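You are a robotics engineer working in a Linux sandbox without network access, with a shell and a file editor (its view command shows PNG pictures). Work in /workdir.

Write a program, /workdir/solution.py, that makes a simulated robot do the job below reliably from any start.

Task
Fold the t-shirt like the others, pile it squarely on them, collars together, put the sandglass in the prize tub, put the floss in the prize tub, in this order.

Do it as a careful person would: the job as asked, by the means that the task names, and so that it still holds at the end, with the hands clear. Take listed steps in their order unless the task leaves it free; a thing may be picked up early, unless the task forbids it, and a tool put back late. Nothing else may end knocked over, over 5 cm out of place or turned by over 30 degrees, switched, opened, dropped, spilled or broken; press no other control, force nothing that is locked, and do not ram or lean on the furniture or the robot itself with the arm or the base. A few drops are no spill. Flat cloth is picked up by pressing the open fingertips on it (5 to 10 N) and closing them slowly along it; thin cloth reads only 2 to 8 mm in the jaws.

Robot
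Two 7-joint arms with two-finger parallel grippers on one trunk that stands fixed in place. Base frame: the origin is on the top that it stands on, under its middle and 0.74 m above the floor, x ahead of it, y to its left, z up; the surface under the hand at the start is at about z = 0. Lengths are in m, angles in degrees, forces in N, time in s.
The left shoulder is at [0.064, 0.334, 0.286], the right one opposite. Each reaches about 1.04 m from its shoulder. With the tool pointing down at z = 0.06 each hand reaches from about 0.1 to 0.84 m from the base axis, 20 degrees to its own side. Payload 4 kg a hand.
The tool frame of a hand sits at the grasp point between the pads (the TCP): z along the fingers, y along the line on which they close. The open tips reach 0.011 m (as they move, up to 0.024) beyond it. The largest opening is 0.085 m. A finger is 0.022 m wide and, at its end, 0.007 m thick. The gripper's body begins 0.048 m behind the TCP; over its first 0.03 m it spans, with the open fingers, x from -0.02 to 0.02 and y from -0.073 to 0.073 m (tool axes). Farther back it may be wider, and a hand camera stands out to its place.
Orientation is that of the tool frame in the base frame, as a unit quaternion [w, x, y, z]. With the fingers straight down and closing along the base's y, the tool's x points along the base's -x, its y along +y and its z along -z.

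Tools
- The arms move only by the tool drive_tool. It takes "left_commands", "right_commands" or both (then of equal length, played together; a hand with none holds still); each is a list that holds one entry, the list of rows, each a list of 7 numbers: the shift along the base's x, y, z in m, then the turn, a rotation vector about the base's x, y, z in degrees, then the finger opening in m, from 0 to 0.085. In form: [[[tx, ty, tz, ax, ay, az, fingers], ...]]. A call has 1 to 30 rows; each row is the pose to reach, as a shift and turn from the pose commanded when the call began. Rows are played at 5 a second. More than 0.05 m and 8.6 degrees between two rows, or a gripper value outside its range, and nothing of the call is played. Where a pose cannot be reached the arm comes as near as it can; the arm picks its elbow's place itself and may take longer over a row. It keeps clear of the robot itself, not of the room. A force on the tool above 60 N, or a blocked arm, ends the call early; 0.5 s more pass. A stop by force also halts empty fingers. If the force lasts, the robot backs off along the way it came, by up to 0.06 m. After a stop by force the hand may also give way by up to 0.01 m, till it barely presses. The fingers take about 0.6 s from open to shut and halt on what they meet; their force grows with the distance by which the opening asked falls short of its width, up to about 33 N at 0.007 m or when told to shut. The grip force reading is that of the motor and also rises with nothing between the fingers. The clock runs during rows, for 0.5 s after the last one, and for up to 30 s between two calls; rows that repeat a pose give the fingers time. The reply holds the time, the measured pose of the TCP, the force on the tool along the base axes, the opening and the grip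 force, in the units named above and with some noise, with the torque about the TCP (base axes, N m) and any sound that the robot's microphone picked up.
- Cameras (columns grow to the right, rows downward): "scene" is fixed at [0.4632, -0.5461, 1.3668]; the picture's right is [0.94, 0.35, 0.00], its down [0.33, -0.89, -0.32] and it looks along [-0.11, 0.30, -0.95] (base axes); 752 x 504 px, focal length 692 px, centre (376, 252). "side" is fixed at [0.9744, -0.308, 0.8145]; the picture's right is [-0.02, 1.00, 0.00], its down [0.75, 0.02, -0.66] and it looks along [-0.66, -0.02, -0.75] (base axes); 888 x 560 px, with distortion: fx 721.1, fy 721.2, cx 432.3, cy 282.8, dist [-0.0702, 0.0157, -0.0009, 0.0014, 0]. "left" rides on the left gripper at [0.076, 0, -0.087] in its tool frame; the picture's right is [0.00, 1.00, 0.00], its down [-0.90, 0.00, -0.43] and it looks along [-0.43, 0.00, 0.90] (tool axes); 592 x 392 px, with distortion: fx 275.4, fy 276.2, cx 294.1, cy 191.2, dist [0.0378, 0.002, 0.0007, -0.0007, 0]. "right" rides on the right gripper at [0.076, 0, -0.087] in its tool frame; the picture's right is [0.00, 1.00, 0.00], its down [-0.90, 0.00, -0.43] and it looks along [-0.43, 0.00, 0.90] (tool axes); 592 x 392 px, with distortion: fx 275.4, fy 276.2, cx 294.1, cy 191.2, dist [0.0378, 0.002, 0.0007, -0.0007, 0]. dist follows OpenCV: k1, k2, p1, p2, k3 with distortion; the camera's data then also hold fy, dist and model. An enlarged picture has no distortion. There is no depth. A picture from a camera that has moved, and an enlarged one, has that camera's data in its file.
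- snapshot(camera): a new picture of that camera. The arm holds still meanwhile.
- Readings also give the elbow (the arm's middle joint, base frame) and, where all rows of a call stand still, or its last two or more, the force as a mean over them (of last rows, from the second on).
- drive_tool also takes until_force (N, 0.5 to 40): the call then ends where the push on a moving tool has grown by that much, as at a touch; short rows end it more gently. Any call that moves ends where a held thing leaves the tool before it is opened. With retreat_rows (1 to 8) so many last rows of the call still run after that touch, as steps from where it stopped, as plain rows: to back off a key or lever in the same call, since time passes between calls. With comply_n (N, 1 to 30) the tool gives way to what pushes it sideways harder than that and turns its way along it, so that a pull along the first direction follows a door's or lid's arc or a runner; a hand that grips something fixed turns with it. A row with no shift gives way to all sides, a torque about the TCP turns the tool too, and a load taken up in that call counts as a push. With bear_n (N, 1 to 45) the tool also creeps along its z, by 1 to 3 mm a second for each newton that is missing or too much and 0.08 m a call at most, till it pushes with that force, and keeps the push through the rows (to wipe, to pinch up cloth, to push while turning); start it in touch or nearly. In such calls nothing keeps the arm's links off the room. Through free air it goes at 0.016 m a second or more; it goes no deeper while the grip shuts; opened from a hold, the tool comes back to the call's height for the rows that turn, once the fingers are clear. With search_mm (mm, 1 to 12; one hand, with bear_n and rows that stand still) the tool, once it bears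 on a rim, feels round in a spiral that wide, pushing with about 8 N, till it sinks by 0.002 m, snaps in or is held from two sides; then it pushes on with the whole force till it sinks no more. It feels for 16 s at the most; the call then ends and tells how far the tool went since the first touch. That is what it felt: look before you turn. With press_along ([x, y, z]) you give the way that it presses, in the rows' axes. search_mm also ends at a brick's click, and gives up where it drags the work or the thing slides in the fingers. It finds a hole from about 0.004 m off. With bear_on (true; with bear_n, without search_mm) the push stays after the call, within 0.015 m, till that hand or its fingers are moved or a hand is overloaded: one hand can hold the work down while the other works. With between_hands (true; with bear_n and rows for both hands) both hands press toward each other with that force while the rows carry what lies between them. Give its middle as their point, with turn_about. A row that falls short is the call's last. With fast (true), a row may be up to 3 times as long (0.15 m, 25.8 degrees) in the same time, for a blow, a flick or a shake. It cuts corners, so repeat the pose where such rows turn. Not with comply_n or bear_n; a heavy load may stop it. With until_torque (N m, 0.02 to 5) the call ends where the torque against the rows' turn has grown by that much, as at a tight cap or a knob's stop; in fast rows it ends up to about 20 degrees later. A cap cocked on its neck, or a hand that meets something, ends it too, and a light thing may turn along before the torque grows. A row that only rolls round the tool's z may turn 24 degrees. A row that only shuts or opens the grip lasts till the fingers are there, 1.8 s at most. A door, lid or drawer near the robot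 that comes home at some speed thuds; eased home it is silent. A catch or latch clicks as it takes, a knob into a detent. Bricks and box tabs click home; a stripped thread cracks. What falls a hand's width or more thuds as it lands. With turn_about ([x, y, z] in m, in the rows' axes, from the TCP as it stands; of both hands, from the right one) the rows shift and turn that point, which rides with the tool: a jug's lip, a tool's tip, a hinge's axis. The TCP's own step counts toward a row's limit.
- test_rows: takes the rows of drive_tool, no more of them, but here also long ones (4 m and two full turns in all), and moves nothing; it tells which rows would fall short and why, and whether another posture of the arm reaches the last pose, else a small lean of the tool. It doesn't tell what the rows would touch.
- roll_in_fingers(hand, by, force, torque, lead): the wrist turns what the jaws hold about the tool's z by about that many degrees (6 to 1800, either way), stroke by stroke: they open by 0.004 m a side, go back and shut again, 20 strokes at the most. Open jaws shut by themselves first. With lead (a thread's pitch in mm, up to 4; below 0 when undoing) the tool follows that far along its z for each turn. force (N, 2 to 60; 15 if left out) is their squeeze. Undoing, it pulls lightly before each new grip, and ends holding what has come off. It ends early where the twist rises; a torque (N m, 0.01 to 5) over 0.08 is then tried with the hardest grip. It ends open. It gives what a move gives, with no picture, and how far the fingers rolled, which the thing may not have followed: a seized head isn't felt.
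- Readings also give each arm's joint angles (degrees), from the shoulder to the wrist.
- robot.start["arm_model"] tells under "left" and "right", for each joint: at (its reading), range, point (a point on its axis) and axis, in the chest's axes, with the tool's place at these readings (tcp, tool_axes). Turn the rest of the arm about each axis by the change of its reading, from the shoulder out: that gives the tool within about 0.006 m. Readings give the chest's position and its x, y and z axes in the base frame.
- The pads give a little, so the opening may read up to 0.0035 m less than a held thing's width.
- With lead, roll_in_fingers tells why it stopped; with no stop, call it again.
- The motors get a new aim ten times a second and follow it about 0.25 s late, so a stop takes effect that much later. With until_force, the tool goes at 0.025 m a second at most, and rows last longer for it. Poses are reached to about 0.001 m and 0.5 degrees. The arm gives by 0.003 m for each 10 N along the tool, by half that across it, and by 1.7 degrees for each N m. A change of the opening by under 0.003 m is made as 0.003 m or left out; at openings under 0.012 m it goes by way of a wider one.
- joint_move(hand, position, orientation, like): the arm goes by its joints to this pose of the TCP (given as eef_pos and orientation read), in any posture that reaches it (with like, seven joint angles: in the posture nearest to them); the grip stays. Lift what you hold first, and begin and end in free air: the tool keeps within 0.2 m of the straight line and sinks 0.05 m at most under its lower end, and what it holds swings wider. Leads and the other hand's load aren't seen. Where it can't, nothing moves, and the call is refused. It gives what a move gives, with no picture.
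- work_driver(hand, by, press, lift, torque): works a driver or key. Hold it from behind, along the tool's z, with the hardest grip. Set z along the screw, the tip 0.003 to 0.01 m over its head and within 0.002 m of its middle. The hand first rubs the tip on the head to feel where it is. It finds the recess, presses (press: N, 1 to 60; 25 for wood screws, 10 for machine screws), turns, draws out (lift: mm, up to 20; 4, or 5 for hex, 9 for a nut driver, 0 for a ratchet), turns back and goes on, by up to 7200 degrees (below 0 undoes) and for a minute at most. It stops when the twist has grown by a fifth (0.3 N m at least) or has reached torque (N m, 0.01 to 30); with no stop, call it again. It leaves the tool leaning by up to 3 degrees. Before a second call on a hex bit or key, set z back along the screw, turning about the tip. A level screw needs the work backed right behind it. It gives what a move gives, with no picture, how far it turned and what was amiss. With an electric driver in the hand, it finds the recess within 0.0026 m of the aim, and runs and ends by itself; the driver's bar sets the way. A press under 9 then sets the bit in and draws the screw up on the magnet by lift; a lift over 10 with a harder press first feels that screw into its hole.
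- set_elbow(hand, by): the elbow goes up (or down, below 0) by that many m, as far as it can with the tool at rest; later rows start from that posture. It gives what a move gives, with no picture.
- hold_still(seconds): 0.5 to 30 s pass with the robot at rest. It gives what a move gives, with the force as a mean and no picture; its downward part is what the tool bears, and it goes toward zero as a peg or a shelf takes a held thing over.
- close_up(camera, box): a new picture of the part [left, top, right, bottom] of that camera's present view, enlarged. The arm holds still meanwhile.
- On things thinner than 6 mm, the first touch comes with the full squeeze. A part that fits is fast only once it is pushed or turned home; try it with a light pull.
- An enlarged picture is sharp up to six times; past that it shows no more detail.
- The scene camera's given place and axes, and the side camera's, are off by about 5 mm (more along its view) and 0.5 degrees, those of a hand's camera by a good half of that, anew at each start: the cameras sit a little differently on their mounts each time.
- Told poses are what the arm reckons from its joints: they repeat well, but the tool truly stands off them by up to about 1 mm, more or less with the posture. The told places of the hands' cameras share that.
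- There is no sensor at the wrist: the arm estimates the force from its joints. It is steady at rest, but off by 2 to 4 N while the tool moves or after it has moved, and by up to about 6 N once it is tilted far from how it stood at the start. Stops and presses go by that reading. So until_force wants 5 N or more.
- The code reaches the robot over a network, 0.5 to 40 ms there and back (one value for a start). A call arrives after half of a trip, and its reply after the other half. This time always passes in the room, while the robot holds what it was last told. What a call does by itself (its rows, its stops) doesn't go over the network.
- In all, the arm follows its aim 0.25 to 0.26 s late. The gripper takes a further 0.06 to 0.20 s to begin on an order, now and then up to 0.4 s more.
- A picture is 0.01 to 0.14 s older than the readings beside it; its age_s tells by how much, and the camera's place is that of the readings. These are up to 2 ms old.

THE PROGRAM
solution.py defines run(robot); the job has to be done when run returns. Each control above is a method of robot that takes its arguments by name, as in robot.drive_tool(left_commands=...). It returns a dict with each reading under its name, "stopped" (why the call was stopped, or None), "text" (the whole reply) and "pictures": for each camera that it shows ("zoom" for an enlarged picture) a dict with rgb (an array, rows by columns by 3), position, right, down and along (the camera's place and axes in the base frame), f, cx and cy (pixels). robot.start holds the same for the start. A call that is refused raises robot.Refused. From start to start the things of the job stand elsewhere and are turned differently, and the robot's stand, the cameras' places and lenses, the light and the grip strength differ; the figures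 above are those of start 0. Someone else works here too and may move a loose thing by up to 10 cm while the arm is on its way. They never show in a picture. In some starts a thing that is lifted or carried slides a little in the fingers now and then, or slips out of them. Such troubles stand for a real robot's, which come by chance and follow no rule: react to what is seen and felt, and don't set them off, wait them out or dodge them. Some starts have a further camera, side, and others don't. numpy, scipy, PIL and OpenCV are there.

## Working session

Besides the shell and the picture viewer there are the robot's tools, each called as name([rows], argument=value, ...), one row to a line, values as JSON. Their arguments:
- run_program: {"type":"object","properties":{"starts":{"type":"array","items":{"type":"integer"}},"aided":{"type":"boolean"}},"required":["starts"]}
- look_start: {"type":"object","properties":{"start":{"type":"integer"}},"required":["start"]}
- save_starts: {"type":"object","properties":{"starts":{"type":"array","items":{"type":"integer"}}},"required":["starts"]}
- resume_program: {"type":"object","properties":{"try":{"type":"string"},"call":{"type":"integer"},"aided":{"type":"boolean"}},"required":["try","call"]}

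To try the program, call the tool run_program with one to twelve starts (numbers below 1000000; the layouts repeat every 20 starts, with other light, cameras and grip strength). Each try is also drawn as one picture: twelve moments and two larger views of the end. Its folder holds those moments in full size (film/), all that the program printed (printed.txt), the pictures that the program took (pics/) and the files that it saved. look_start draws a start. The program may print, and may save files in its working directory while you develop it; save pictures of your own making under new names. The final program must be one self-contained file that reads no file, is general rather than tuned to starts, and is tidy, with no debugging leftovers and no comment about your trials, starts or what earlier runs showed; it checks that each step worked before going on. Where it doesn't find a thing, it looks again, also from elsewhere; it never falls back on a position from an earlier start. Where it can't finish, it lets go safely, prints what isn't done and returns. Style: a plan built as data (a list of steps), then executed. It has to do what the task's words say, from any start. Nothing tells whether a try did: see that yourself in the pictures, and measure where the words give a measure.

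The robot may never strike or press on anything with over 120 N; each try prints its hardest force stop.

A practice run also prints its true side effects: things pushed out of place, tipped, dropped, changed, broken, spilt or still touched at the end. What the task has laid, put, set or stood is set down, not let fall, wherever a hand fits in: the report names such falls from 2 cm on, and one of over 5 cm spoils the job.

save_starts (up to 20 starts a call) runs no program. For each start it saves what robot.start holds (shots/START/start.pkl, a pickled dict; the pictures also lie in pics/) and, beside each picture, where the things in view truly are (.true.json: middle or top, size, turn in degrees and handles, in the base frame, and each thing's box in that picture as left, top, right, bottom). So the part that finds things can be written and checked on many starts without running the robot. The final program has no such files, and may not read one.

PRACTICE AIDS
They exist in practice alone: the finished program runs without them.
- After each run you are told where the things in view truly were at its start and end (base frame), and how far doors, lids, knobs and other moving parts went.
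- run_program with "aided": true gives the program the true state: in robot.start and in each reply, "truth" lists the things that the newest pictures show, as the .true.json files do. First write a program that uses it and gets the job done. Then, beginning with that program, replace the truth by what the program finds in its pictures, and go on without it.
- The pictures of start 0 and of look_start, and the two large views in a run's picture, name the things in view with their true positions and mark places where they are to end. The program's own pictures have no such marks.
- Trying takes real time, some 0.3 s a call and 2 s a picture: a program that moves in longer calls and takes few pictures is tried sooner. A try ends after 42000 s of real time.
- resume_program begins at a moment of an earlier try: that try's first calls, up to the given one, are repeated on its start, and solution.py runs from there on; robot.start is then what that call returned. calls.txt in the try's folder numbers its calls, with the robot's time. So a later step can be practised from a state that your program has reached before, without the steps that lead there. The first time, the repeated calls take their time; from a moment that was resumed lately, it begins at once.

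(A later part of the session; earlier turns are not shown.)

run_program(starts=[320,321,323,326,327,329,330,332,333,337,339,357])

```text
start 320: the program ran to its end; ended at 932 s after 557 calls; force stops 0; side effects: none; picture: runs/060_start320/film.png
truly, at the start (base frame, m): orange t-shirt middle [0.423, -0.061, 0.032], its own corners (two of the hem, then the upper outer ends) [[0.344, -0.065, 0.001], [0.416, -0.057, 0.001], [0.472, -0.159, 0.001], [0.368, 0.016, 0.001]], the middle of its top edge [0.507, -0.083, 0.005], 20% lying open; sandglass middle [0.536, -0.327, 0.041], turned -43.0 degrees; prize tub top [0.384, -0.394, 0.006], turned 111.0 degrees; floss middle [0.582, -0.369, 0.027], turned -43.0 degrees; prize tub middle [0.384, -0.394, 0.019], turned 111.0 degrees
truly, at the end (base frame, m): orange t-shirt middle [0.45, 0.369, 0.064], its own corners (two of the hem, then the upper outer ends) [[0.38, 0.301, 0.064], [0.345, 0.349, 0.069], [0.411, 0.388, 0.06], [0.471, 0.361, 0.069]], the middle of its top edge [0.362, 0.303, 0.056], 27% lying open; sandglass middle [0.358, -0.373, 0.041], turned -69.0 degrees; prize tub top [0.384, -0.394, 0.006], turned 111.0 degrees; floss middle [0.399, -0.408, 0.027], turned -69.0 degrees; folded orange t-shirt middle [0.435, 0.37, 0.041], turned 121.0 degrees; folded orange t-shirt middle [0.439, 0.371, 0.02], turned 118.0 degrees; white pile board middle [0.451, 0.372, 0.005], turned 120.0 degrees; prize tub middle [0.384, -0.394, 0.019], turned 111.0 degrees; white gift tray middle [0.561, -0.35, 0.006], turned -43.0 degrees
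truly, parts that move: locker six door turns from 0 (shut) to 88 (open) degrees: 0 at the start, 0 to 0 on the way, 0 at the end
smooth its collar onto the others: the folded shirt does not lie square
spread the t-shirt face down: the shirt had to be taken off the pile

start 321: the program ran to its end; ended at 293 s after 205 calls; force stops 0; side effects: none; picture: runs/060_start321/film.png
truly, at the start (base frame, m): orange t-shirt middle [0.467, 0.021, 0.032], its own corners (two of the hem, then the upper outer ends) [[0.546, 0.025, 0.001], [0.474, 0.017, 0.001], [0.418, 0.119, 0.001], [0.522, -0.056, 0.001]], the middle of its top edge [0.383, 0.043, 0.005], 21% lying open; sandglass middle [0.606, -0.323, 0.041], turned -90.0 degrees; prize tub top [0.454, -0.288, 0.006], turned 106.0 degrees; floss middle [0.605, -0.385, 0.027], turned -90.0 degrees; prize tub middle [0.454, -0.288, 0.019], turned 106.0 degrees; white gift tray middle [0.605, -0.357, 0.006], turned -90.0 degrees
truly, at the end (base frame, m): orange t-shirt middle [0.528, 0.473, 0.065], its own corners (two of the hem, then the upper outer ends) [[0.425, 0.446, 0.062], [0.431, 0.502, 0.055], [0.509, 0.516, 0.061], [0.509, 0.503, 0.073]], the middle of its top edge [0.417, 0.476, 0.056], 26% lying open; sandglass middle [0.432, -0.273, 0.041], turned 105.0 degrees; prize tub top [0.454, -0.288, 0.006], turned 106.0 degrees; floss middle [0.467, -0.304, 0.027], turned -74.0 degrees; folded orange t-shirt middle [0.524, 0.476, 0.041], turned 92.0 degrees; prize tub middle [0.454, -0.288, 0.019], turned 106.0 degrees; folded orange t-shirt middle [0.525, 0.472, 0.02], turned 89.0 degrees; white pile board middle [0.536, 0.472, 0.005], turned 90.0 degrees; white gift tray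 middle [0.605, -0.357, 0.006], turned -90.0 degrees
truly, parts that move: locker six door turns from 0 (shut) to 88 (open) degrees: 0 at the start, 0 to 0 on the way, 0 at the end

start 323: the program ran to its end; ended at 632 s after 416 calls; force stops 0; side effects: none; picture: runs/060_start323/film.png
truly, at the start (base frame, m): orange t-shirt middle [0.42, -0.107, 0.035], its own corners (two of the hem, then the upper outer ends) [[0.427, -0.063, 0.001], [0.447, -0.113, 0.002], [0.429, -0.223, 0.001], [0.362, -0.067, 0.001]], the middle of its top edge [0.419, -0.137, 0.056], 19% lying open; sandglass middle [0.579, -0.453, 0.041], turned -84.0 degrees; prize tub top [0.45, -0.384, 0.006], turned -93.0 degrees; floss middle [0.585, -0.515, 0.027], turned -84.0 degrees; prize tub middle [0.45, -0.384, 0.019], turned -93.0 degrees; white gift tray middle [0.582, -0.487, 0.006], turned -84.0 degrees
truly, at the end (base frame, m): orange t-shirt middle [0.446, 0.323, 0.064], its own corners (two of the hem, then the upper outer ends) [[0.383, 0.226, 0.062], [0.35, 0.294, 0.064], [0.445, 0.329, 0.057], [0.43, 0.332, 0.068]], the middle of its top edge [0.357, 0.256, 0.07], 27% lying open; sandglass middle [0.435, -0.358, 0.041], turned -93.0 degrees; prize tub top [0.45, -0.384, 0.006], turned -93.0 degrees; floss middle [0.459, -0.404, 0.027], turned -92.0 degrees; folded orange t-shirt middle [0.432, 0.312, 0.041], turned 121.0 degrees; prize tub middle [0.45, -0.384, 0.019], turned -93.0 degrees; folded orange t-shirt middle [0.437, 0.314, 0.02], turned 119.0 degrees; white pile board middle [0.453, 0.321, 0.005], turned 120.0 degrees; white gift tray middle [0.582, -0.487, 0.006], turned -84.0 degrees
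smooth its collar onto the others: the front of the folded shirt is not smooth and straight
spread the t-shirt face down: the shirt had to be taken off the pile

start 326: the program ran to its end; ended at 357 s after 236 calls; force stops 0; side effects: none; picture: runs/060_start326/film.png
truly, at the start (base frame, m): orange t-shirt middle [0.467, -0.029, 0.032], its own corners (two of the hem, then the upper outer ends) [[0.546, -0.025, 0.001], [0.474, -0.033, 0.001], [0.418, 0.069, 0.001], [0.522, -0.106, 0.001]], the middle of its top edge [0.383, -0.007, 0.005], 21% lying open; sandglass middle [0.62, -0.336, 0.041], turned -88.0 degrees; prize tub top [0.421, -0.337, 0.006], turned 87.0 degrees; floss middle [0.622, -0.398, 0.027], turned -88.0 degrees; prize tub middle [0.421, -0.337, 0.019], turned 87.0 degrees; white gift tray middle [0.621, -0.37, 0.006], turned -88.0 degrees
truly, at the end (base frame, m): orange t-shirt middle [0.502, 0.371, 0.063], its own corners (two of the hem, then the upper outer ends) [[0.393, 0.389, 0.055], [0.43, 0.443, 0.059], [0.502, 0.404, 0.062], [0.502, 0.431, 0.071]], the middle of its top edge [0.396, 0.421, 0.053], 28% lying open; sandglass middle [0.408, -0.309, 0.041], turned 97.0 degrees; prize tub top [0.421, -0.337, 0.006], turned 87.0 degrees; floss middle [0.429, -0.358, 0.027], turned -93.0 degrees; folded orange t-shirt middle [0.489, 0.376, 0.041], turned 65.0 degrees; folded orange t-shirt middle [0.491, 0.367, 0.02], turned 62.0 degrees; prize tub middle [0.421, -0.337, 0.019], turned 87.0 degrees; white pile board middle [0.499, 0.366, 0.005], turned 64.0 degrees; white gift tray middle [0.621, -0.37, 0.006], turned -88.0 degrees

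start 327: the program ran to its end; ended at 408 s after 261 calls; force stops 0; side effects: none; picture: runs/060_start327/film.png
truly, at the start (base frame, m): orange t-shirt middle [0.42, -0.033, 0.035], its own corners (two of the hem, then the upper outer ends) [[0.413, -0.077, 0.001], [0.393, -0.027, 0.002], [0.411, 0.083, 0.001], [0.478, -0.073, 0.001]], the middle of its top edge [0.421, -0.003, 0.056], 18% lying open; sandglass middle [0.539, -0.237, 0.041], turned -90.0 degrees; prize tub top [0.397, -0.289, 0.006], turned 73.0 degrees; floss middle [0.538, -0.299, 0.027], turned -90.0 degrees; prize tub middle [0.397, -0.289, 0.019], turned 73.0 degrees; white gift tray middle [0.539, -0.271, 0.006], turned -90.0 degrees
truly, at the end (base frame, m): orange t-shirt middle [0.508, 0.393, 0.065], its own corners (two of the hem, then the upper outer ends) [[0.405, 0.384, 0.066], [0.428, 0.452, 0.058], [0.496, 0.442, 0.064], [0.473, 0.421, 0.075]], the middle of its top edge [0.402, 0.422, 0.054], 27% lying open; sandglass middle [0.374, -0.31, 0.041], turned -106.0 degrees; prize tub top [0.397, -0.289, 0.006], turned 73.0 degrees; floss middle [0.414, -0.274, 0.027], turned -106.0 degrees; folded orange t-shirt middle [0.501, 0.401, 0.041], turned 81.0 degrees; folded orange t-shirt middle [0.503, 0.403, 0.02], turned 78.0 degrees; white pile board middle [0.511, 0.396, 0.005], turned 79.0 degrees; prize tub middle [0.397, -0.289, 0.019], turned 73.0 degrees; white gift tray middle [0.539, -0.271, 0.006], turned -90.0 degrees
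truly, parts that move: locker six door turns from 0 (shut) to 88 (open) degrees: 0 at the start, 0 to 0 on the way, 0 at the end

start 329: the program ran to its end; ended at 840 s after 514 calls; force stops 0; side effects: none; picture: runs/060_start329/film.png
truly, at the start (base frame, m): orange t-shirt middle [0.423, -0.111, 0.032], its own corners (two of the hem, then the upper outer ends) [[0.344, -0.115, 0.001], [0.416, -0.107, 0.001], [0.472, -0.209, 0.001], [0.368, -0.034, 0.001]], the middle of its top edge [0.507, -0.133, 0.005], 20% lying open; sandglass middle [0.527, -0.405, 0.041], turned -38.0 degrees; prize tub top [0.396, -0.437, 0.006], turned 99.0 degrees; floss middle [0.576, -0.443, 0.027], turned -38.0 degrees; prize tub middle [0.396, -0.437, 0.019], turned 99.0 degrees; white gift tray middle [0.554, -0.426, 0.006], turned -38.0 degrees
truly, at the end (base frame, m): orange t-shirt middle [0.469, 0.316, 0.065], its own corners (two of the hem, then the upper outer ends) [[0.369, 0.282, 0.063], [0.37, 0.355, 0.055], [0.473, 0.32, 0.063], [0.456, 0.271, 0.061]], the middle of its top edge [0.355, 0.335, 0.053], 26% lying open; sandglass middle [0.375, -0.42, 0.041], turned -81.0 degrees; prize tub top [0.396, -0.437, 0.006], turned 99.0 degrees; floss middle [0.407, -0.46, 0.027], turned -81.0 degrees; folded orange t-shirt middle [0.468, 0.306, 0.041], turned 82.0 degrees; folded orange t-shirt middle [0.47, 0.309, 0.02], turned 80.0 degrees; prize tub middle [0.396, -0.437, 0.019], turned 99.0 degrees; white pile board middle [0.492, 0.298, 0.005], turned 80.0 degrees; white gift tray middle [0.554, -0.426, 0.006], turned -38.0 degrees
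smooth its collar onto the others: the front of the folded shirt is not smooth and straight
spread the t-shirt face down: the shirt had to be taken off the pile

start 330: the program ran to its end; ended at 341 s after 232 calls; force stops 0; side effects: none; picture: runs/060_start330/film.png
truly, at the start (base frame, m): orange t-shirt middle [0.47, -0.033, 0.035], its own corners (two of the hem, then the upper outer ends) [[0.463, -0.077, 0.001], [0.443, -0.027, 0.002], [0.461, 0.083, 0.001], [0.528, -0.073, 0.001]], the middle of its top edge [0.471, -0.003, 0.056], 18% lying open; sandglass middle [0.63, -0.298, 0.041], turned 146.0 degrees; prize tub top [0.425, -0.341, 0.006], turned 104.0 degrees; floss middle [0.579, -0.263, 0.027], turned 146.0 degrees; prize tub middle [0.425, -0.341, 0.019], turned 104.0 degrees
truly, at the end (base frame, m): orange t-shirt middle [0.479, 0.376, 0.066], its own corners (two of the hem, then the upper outer ends) [[0.372, 0.379, 0.061], [0.412, 0.438, 0.06], [0.495, 0.408, 0.059], [0.469, 0.384, 0.071]], the middle of its top edge [0.372, 0.404, 0.06], 27% lying open; sandglass middle [0.413, -0.371, 0.041], turned 104.0 degrees; prize tub top [0.425, -0.341, 0.006], turned 104.0 degrees; floss middle [0.423, -0.32, 0.027], turned 104.0 degrees; folded orange t-shirt middle [0.473, 0.374, 0.041], turned 67.0 degrees; folded orange t-shirt middle [0.475, 0.365, 0.02], turned 64.0 degrees; prize tub middle [0.425, -0.341, 0.019], turned 104.0 degrees; white pile board middle [0.484, 0.365, 0.005], turned 65.0 degrees; white gift tray middle [0.602, -0.279, 0.006], turned 146.0 degrees

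start 332: the program ran to its end; ended at 363 s after 221 calls; force stops 0; side effects: none; picture: runs/060_start332/film.png
truly, at the start (base frame, m): orange t-shirt middle [0.367, -0.079, 0.032], its own corners (two of the hem, then the upper outer ends) [[0.446, -0.075, 0.001], [0.374, -0.083, 0.001], [0.318, 0.019, 0.001], [0.422, -0.156, 0.001]], the middle of its top edge [0.283, -0.057, 0.005], 21% lying open; sandglass middle [0.501, -0.4, 0.041], turned -66.0 degrees; prize tub top [0.327, -0.398, 0.006], turned 94.0 degrees; floss middle [0.526, -0.457, 0.027], turned -66.0 degrees; white gift tray middle [0.515, -0.431, 0.006], turned -66.0 degrees; prize tub middle [0.327, -0.398, 0.019], turned 94.0 degrees; folded orange t-shirt middle [0.405, 0.326, 0.041], turned 95.0 degrees; folded orange t-shirt middle [0.404, 0.32, 0.02], turned 93.0 degrees
truly, at the end (base frame, m): orange t-shirt middle [0.404, 0.321, 0.065], its own corners (two of the hem, then the upper outer ends) [[0.303, 0.286, 0.056], [0.312, 0.342, 0.061], [0.386, 0.344, 0.058], [0.386, 0.363, 0.069]], the middle of its top edge [0.292, 0.312, 0.053], 27% lying open; sandglass middle [0.31, -0.377, 0.041], turned -87.0 degrees; prize tub top [0.327, -0.398, 0.006], turned 94.0 degrees; floss middle [0.336, -0.423, 0.027], turned -86.0 degrees; folded orange t-shirt middle [0.397, 0.327, 0.041], turned 95.0 degrees; folded orange t-shirt middle [0.397, 0.321, 0.02], turned 93.0 degrees; white pile board middle [0.408, 0.324, 0.005], turned 94.0 degrees; white gift tray middle [0.515, -0.431, 0.006], turned -66.0 degrees; prize tub middle [0.327, -0.398, 0.019], turned 94.0 degrees

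start 333: the program ran to its end; ended at 778 s after 475 calls; force stops 0; side effects: none; picture: runs/060_start333/film.png
truly, at the start (base frame, m): orange t-shirt middle [0.37, -0.033, 0.035], its own corners (two of the hem, then the upper outer ends) [[0.363, -0.077, 0.001], [0.343, -0.027, 0.002], [0.361, 0.083, 0.001], [0.428, -0.073, 0.001]], the middle of its top edge [0.371, -0.003, 0.056], 18% lying open; sandglass middle [0.56, -0.409, 0.041], turned 151.0 degrees; prize tub top [0.354, -0.339, 0.006], turned 80.0 degrees; floss middle [0.506, -0.379, 0.027], turned 151.0 degrees; prize tub middle [0.354, -0.339, 0.019], turned 80.0 degrees; white gift tray middle [0.531, -0.392, 0.006], turned 151.0 degrees
truly, at the end (base frame, m): orange t-shirt middle [0.414, 0.402, 0.064], its own corners (two of the hem, then the upper outer ends) [[0.345, 0.322, 0.07], [0.317, 0.381, 0.069], [0.405, 0.384, 0.056], [0.427, 0.396, 0.061]], the middle of its top edge [0.324, 0.34, 0.063], 26% lying open; sandglass middle [0.338, -0.308, 0.041], turned -98.0 degrees; prize tub top [0.354, -0.339, 0.006], turned 80.0 degrees; floss middle [0.357, -0.358, 0.027], turned -100.0 degrees; folded orange t-shirt middle [0.406, 0.405, 0.041], turned 121.0 degrees; folded orange t-shirt middle [0.411, 0.407, 0.02], turned 119.0 degrees; white pile board middle [0.42, 0.408, 0.005], turned 120.0 degrees; white gift tray middle [0.531, -0.392, 0.006], turned 151.0 degrees; prize tub middle [0.354, -0.339, 0.019], turned 80.0 degrees
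smooth its collar onto the others: the front of the folded shirt is not smooth and straight
spread the t-shirt face down: the shirt had to be taken off the pile
spread the t-shirt face down: the shirt slipped or the arms were held up

start 337: the program ran to its end; ended at 414 s after 262 calls; force stops 0; side effects: none; picture: runs/060_start337/film.png
truly, at the start (base frame, m): orange t-shirt middle [0.47, 0.067, 0.035], its own corners (two of the hem, then the upper outer ends) [[0.463, 0.023, 0.001], [0.443, 0.073, 0.002], [0.461, 0.183, 0.001], [0.528, 0.027, 0.001]], the middle of its top edge [0.471, 0.097, 0.056], 18% lying open; sandglass middle [0.609, -0.221, 0.041], turned 104.0 degrees; prize tub top [0.435, -0.248, 0.006], turned 74.0 degrees; floss middle [0.594, -0.161, 0.027], turned 104.0 degrees; prize tub middle [0.435, -0.248, 0.019], turned 74.0 degrees; white gift tray middle [0.601, -0.188, 0.006], turned 104.0 degrees
truly, at the end (base frame, m): orange t-shirt middle [0.5, 0.512, 0.067], its own corners (two of the hem, then the upper outer ends) [[0.417, 0.473, 0.059], [0.446, 0.517, 0.056], [0.449, 0.484, 0.06], [0.517, 0.47, 0.064]], the middle of its top edge [0.383, 0.49, 0.057], 26% lying open; sandglass middle [0.409, -0.275, 0.041], turned -106.0 degrees; prize tub top [0.435, -0.248, 0.006], turned 74.0 degrees; floss middle [0.448, -0.231, 0.027], turned 74.0 degrees; folded orange t-shirt middle [0.486, 0.512, 0.041], turned 106.0 degrees; prize tub middle [0.435, -0.248, 0.019], turned 74.0 degrees; folded orange t-shirt middle [0.487, 0.504, 0.02], turned 103.0 degrees; white pile board middle [0.498, 0.512, 0.005], turned 105.0 degrees; white gift tray middle [0.601, -0.188, 0.006], turned 104.0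 degrees
truly, parts that move: locker six door turns from 0 (shut) to 88 (open) degrees: 0 at the start, 0 to 0 on the way, 0 at the end

start 339: the program ran to its end; ended at 523 s after 346 calls; force stops 0; side effects: none; picture: runs/060_start339/film.png
truly, at the start (base frame, m): orange t-shirt middle [0.47, 0.017, 0.035], its own corners (two of the hem, then the upper outer ends) [[0.463, -0.027, 0.001], [0.443, 0.023, 0.002], [0.461, 0.133, 0.001], [0.528, -0.023, 0.001]], the middle of its top edge [0.471, 0.047, 0.056], 18% lying open; sandglass middle [0.656, -0.346, 0.041], turned -140.0 degrees; prize tub top [0.456, -0.236, 0.006], turned 88.0 degrees; floss middle [0.609, -0.386, 0.027], turned -140.0 degrees; prize tub middle [0.456, -0.236, 0.019], turned 88.0 degrees; white gift tray middle [0.63, -0.368, 0.006], turned -140.0 degrees
truly, at the end (base frame, m): orange t-shirt middle [0.581, 0.423, 0.065], its own corners (two of the hem, then the upper outer ends) [[0.47, 0.366, 0.064], [0.477, 0.467, 0.065], [0.575, 0.451, 0.06], [0.58, 0.4, 0.063]], the middle of its top edge [0.477, 0.428, 0.058], 26% lying open; sandglass middle [0.44, -0.208, 0.041], turned -93.0 degrees; prize tub top [0.456, -0.236, 0.006], turned 88.0 degrees; floss middle [0.464, -0.256, 0.027], turned -92.0 degrees; folded orange t-shirt middle [0.561, 0.426, 0.041], turned 88.0 degrees; folded orange t-shirt middle [0.563, 0.425, 0.02], turned 85.0 degrees; prize tub middle [0.456, -0.236, 0.019], turned 88.0 degrees; white pile board middle [0.581, 0.422, 0.005], turned 87.0 degrees; white gift tray middle [0.63, -0.368, 0.006], turned -140.0 degrees
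smooth its collar onto the others: the shirt's front does not show on the pile
spread the t-shirt face down: the shirt had to be taken off the pile

start 357: the program ran to its end; ended at 311 s after 206 calls; force stops 0; side effects: none; picture: runs/060_start357/film.png
truly, at the start (base frame, m): orange t-shirt middle [0.47, 0.067, 0.035], its own corners (two of the hem, then the upper outer ends) [[0.463, 0.023, 0.001], [0.443, 0.073, 0.002], [0.461, 0.183, 0.001], [0.528, 0.027, 0.001]], the middle of its top edge [0.471, 0.097, 0.056], 18% lying open; sandglass middle [0.609, -0.221, 0.041], turned 104.0 degrees; prize tub top [0.435, -0.248, 0.006], turned 74.0 degrees; floss middle [0.594, -0.161, 0.027], turned 104.0 degrees; prize tub middle [0.435, -0.248, 0.019], turned 74.0 degrees; white gift tray middle [0.601, -0.188, 0.006], turned 104.0 degrees
truly, at the end (base frame, m): orange t-shirt middle [0.493, 0.512, 0.066], its own corners (two of the hem, then the upper outer ends) [[0.401, 0.452, 0.056], [0.399, 0.525, 0.056], [0.471, 0.474, 0.055], [0.502, 0.497, 0.069]], the middle of its top edge [0.385, 0.479, 0.056], 27% lying open; sandglass middle [0.408, -0.269, 0.041], turned -106.0 degrees; prize tub top [0.435, -0.248, 0.006], turned 74.0 degrees; floss middle [0.446, -0.231, 0.027], turned 75.0 degrees; folded orange t-shirt middle [0.487, 0.512, 0.041], turned 107.0 degrees; prize tub middle [0.435, -0.248, 0.019], turned 74.0 degrees; folded orange t-shirt middle [0.489, 0.505, 0.02], turned 105.0 degrees; white pile board middle [0.498, 0.512, 0.005], turned 105.0 degrees; white gift tray middle [0.601, -0.188, 0.006], turned 104.0 degrees
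truly, parts that move: locker six door turns from 0 (shut) to 88 (open) degrees: 0 at the start, 0 to 0 on the way, 0 at the end; lab mailer left inner wall turns from 90 (shut) to 0 (open) degrees: 0 at the start, 0 to 0 on the way, 0 at the end
```

```bash
cd /workdir && cat dev/meas.py && python3 dev/meas.py 060 320:0.435,0.37,121,0.451,0.372 321:0.524,0.476,92,0.536,0.472 323:0.432,0.312,121,0.453,0.321 326:0.489,0.376,65,0.499,0.366 327:0.501,0.401,81,0.511,0.396 329:0.468,0.306,82,0.492,0.298 330:0.473,0.374,67,0.484,0.365 332:0.397,0.327,95,0.408,0.324 333:0.406,0.405,121,0.42,0.408 337:0.486,0.512,106,0.498,0.512 339:0.561,0.426,88,0.581,0.422 357:0.487,0.512,107,0.498,0.512
```

```text
# usage: meas.py RUN  start:pile_x,pile_y,turn,board_x,board_y ...   draws the true pile rectangle on the top view
import sys,glob,json,cv2,numpy as np,importlib.util
sp=importlib.util.spec_from_file_location('S','/workdir/old/clean_035.py'); S=importlib.util.module_from_spec(sp); sys.modules['S']=S; sp.loader.exec_module(S)
sys.path.insert(0,'/workdir/dev')
from mont import mont
def load(f,gain=None):
    p={k:np.array(v) for k,v in json.load(open(f[:-4]+'.json')).items()}
    rgb=cv2.imread(f)[...,::-1].copy()
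    gain=110./S.table_colour(rgb) if gain is None else gain
    p['rgb']=np.clip(rgb*gain,0,255).astype(np.uint8); return p,gain
ims=[]
for arg in sys.argv[2:]:
    s,v=arg.split(':'); x,y,t,bx,by=map(float,v.split(','))
    fs=sorted(glob.glob(f'/workdir/runs/{sys.argv[1]}_start{s}/pics/*zoom.png'))
    gain=load(fs[0])[1]
    near=[f for f in fs if np.hypot(*(np.array(json.load(open(f[:-4]+'.json'))['position'][:2])-(bx,by)))<0.07]
    k=len(near)-1
    while fs.index(near[k])-fs.index(near[k-1])==1: k-=1
    print('   strokes',len(near)-k-1)
    pre,post=(load(f,gain)[0] for f in (near[k-1],near[-1]))
    rgb,seen=S.top_view([pre],0.01)
    zone=S.painted(S.Frame(np.array([bx,by]),t-90).world(S.rectangle(-.15,.15,-.135,.135)))
    g=cv2.GaussianBlur(rgb,(0,0),1).astype(float)
    o=S.orange(rgb)&zone
    ring=S.grown(o,0.012)&~S.grown(o,0.004); lv=np.percentile(g[ring][:,0],70)
    B=S.Frame(np.array([bx,by]),t-92); L,W=.25,.22; G=np.log(g[...,0]+4)
    pi,po=(np.array([(sg*(.125+e),u*.22) for sg in(1,-1) for u in np.linspace(-.4,.4,30)]+[(u*.25,sg*(.11+e)) for sg in(1,-1) for u in np.linspace(-.4,.4,30)]) for e in(-.003,.001))
    def sc(d):
        f=S.Frame(B.origin+d[:2],B.angle+d[2]); return np.clip(S.sample(G,f.world(pi),1)-S.sample(G,f.world(po),1),0,1).mean()
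    bias=max((np.array([i,j,k]) for i in np.arange(-.01,.0101,.001) for j in np.arange(-.01,.0101,.001) for k in(-1,0,1,2)),key=sc)[:2]
    r2,_=S.top_view([pre],0.04); l=S.Frame(B.origin+bias,t-90).local(S.contour_of(S.orange(r2)&zone))
    print('   pile before, from board middle: a %.3f %.3f b %.3f %.3f'%(l[:,0].min(),l[:,0].max(),l[:,1].min(),l[:,1].max()),'true after',np.round(S.Frame(B.origin,t-90).local((x,y)),3))
    ok=abs(L-0.25)<0.007 and abs(W-0.22)<0.007
    if not ok: bias=np.zeros(2)
    F=S.Frame(np.array([x,y])+bias,t-90)
    rgb,seen=S.top_view([post],0.06)
    c=S.Cloth(S.blobs(S.orange(rgb)&zone,0.015)[0],rgb); l=F.local(c.contour)
    print(s,'board %.3f %.3f'%(L,W),ok,'bias',np.round(bias,4),'beyond pile edges (mm): collar %.0f fold %.0f right %.0f left %.0f'%tuple(1000*np.array([-l[:,0].min()-.1145,l[:,0].max()-.1145,-l[:,1].min()-.0945,l[:,1].max()-.0945])))
    a,b=np.meshgrid(np.linspace(.15,-.15,600),np.linspace(.15,-.15,600),indexing='ij')
    P=S.at(F.world(np.stack([a,b],-1)),0.06)-post['position']; d=P@post['along']
    im=cv2.remap(post['rgb'][...,::-1].copy(),np.float32(P@post['right']/d*post['f']+post['cx']),np.float32(P@post['down']/d*post['f']+post['cy']),cv2.INTER_CUBIC)
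    for mg,col in((0,(255,0,0)),(.025,(0,160,0)),(-.025,(0,160,0))):
        cv2.rectangle(im,(int(300-2000*(.0945+mg)),int(300-2000*(.1145+mg))),(int(300+2000*(.0945+mg)),int(300+2000*(.1145+mg))),col,1)
    cv2.putText(im,s,(5,18),0,0.7,(0,0,255),2); ims.append(im)
mont(ims,'/workdir/v/m.png',4,480)
   strokes 7
   pile before, from board middle: a -0.118 0.104 b -0.088 0.095 true after [-0.015  0.007]
320 board 0.250 0.220 True bias [0.008 0.004] beyond pile edges (mm): collar -1 fold -1 right 8 left -8
   strokes 7
   pile before, from board middle: a -0.111 0.113 b -0.092 0.093 true after [-0.012  0.004]
321 board 0.250 0.220 True bias [-0.002  0.001] beyond pile edges (mm): collar 8 fold -1 right 16 left -1
   strokes 7
   pile before, from board middle: a -0.124 0.099 b -0.091 0.093 true after [-0.023  0.003]
323 board 0.250 0.220 True bias [ 0.003 -0.   ] beyond pile edges (mm): collar -4 fold 5 right 1 left 2
   strokes 7
   pile before, from board middle: a -0.112 0.110 b -0.090 0.093 true after [-0.013  0.005]
326 board 0.250 0.220 True bias [-0.001  0.002] beyond pile edges (mm): collar 1 fold 4 right 1 left -2
   strokes 7
   pile before, from board middle: a -0.113 0.110 b -0.089 0.094 true after [-0.011  0.003]
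327 board 0.250 0.220 True bias [ 0.001 -0.002] beyond pile edges (mm): collar 5 fold 1 right 18 left -5
   strokes 7
   pile before, from board middle: a -0.122 0.099 b -0.088 0.095 true after [-0.025  0.005]
329 board 0.250 0.220 True bias [-0.003  0.004] beyond pile edges (mm): collar 8 fold -10 right -6 left 12
   strokes 7
   pile before, from board middle: a -0.112 0.113 b -0.091 0.093 true after [-0.014  0.004]
330 board 0.250 0.220 True bias [-0.001  0.005] beyond pile edges (mm): collar 0 fold -3 right 7 left 9
   strokes 7
   pile before, from board middle: a -0.112 0.109 b -0.090 0.093 true after [-0.011  0.004]
332 board 0.250 0.220 True bias [ 0.003 -0.003] beyond pile edges (mm): collar -1 fold -6 right 11 left -5
   strokes 7
   pile before, from board middle: a -0.119 0.103 b -0.089 0.094 true after [-0.014  0.005]
333 board 0.250 0.220 True bias [0.004 0.004] beyond pile edges (mm): collar 4 fold -8 right 7 left -8
   strokes 7
   pile before, from board middle: a -0.112 0.109 b -0.090 0.092 true after [-0.012  0.003]
337 board 0.250 0.220 True bias [-0.003  0.001] beyond pile edges (mm): collar -3 fold -1 right 6 left -3
   strokes 7
   pile before, from board middle: a -0.123 0.101 b -0.091 0.093 true after [-0.02   0.003]
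339 board 0.250 0.220 True bias [0.006 0.001] beyond pile edges (mm): collar -9 fold 7 right 7 left 1
   strokes 7
   pile before, from board middle: a -0.112 0.110 b -0.089 0.094 true after [-0.011  0.003]
357 board 0.250 0.220 True bias [ 0.001 -0.001] beyond pile edges (mm): collar 5 fold -6 right 3 left -3
```

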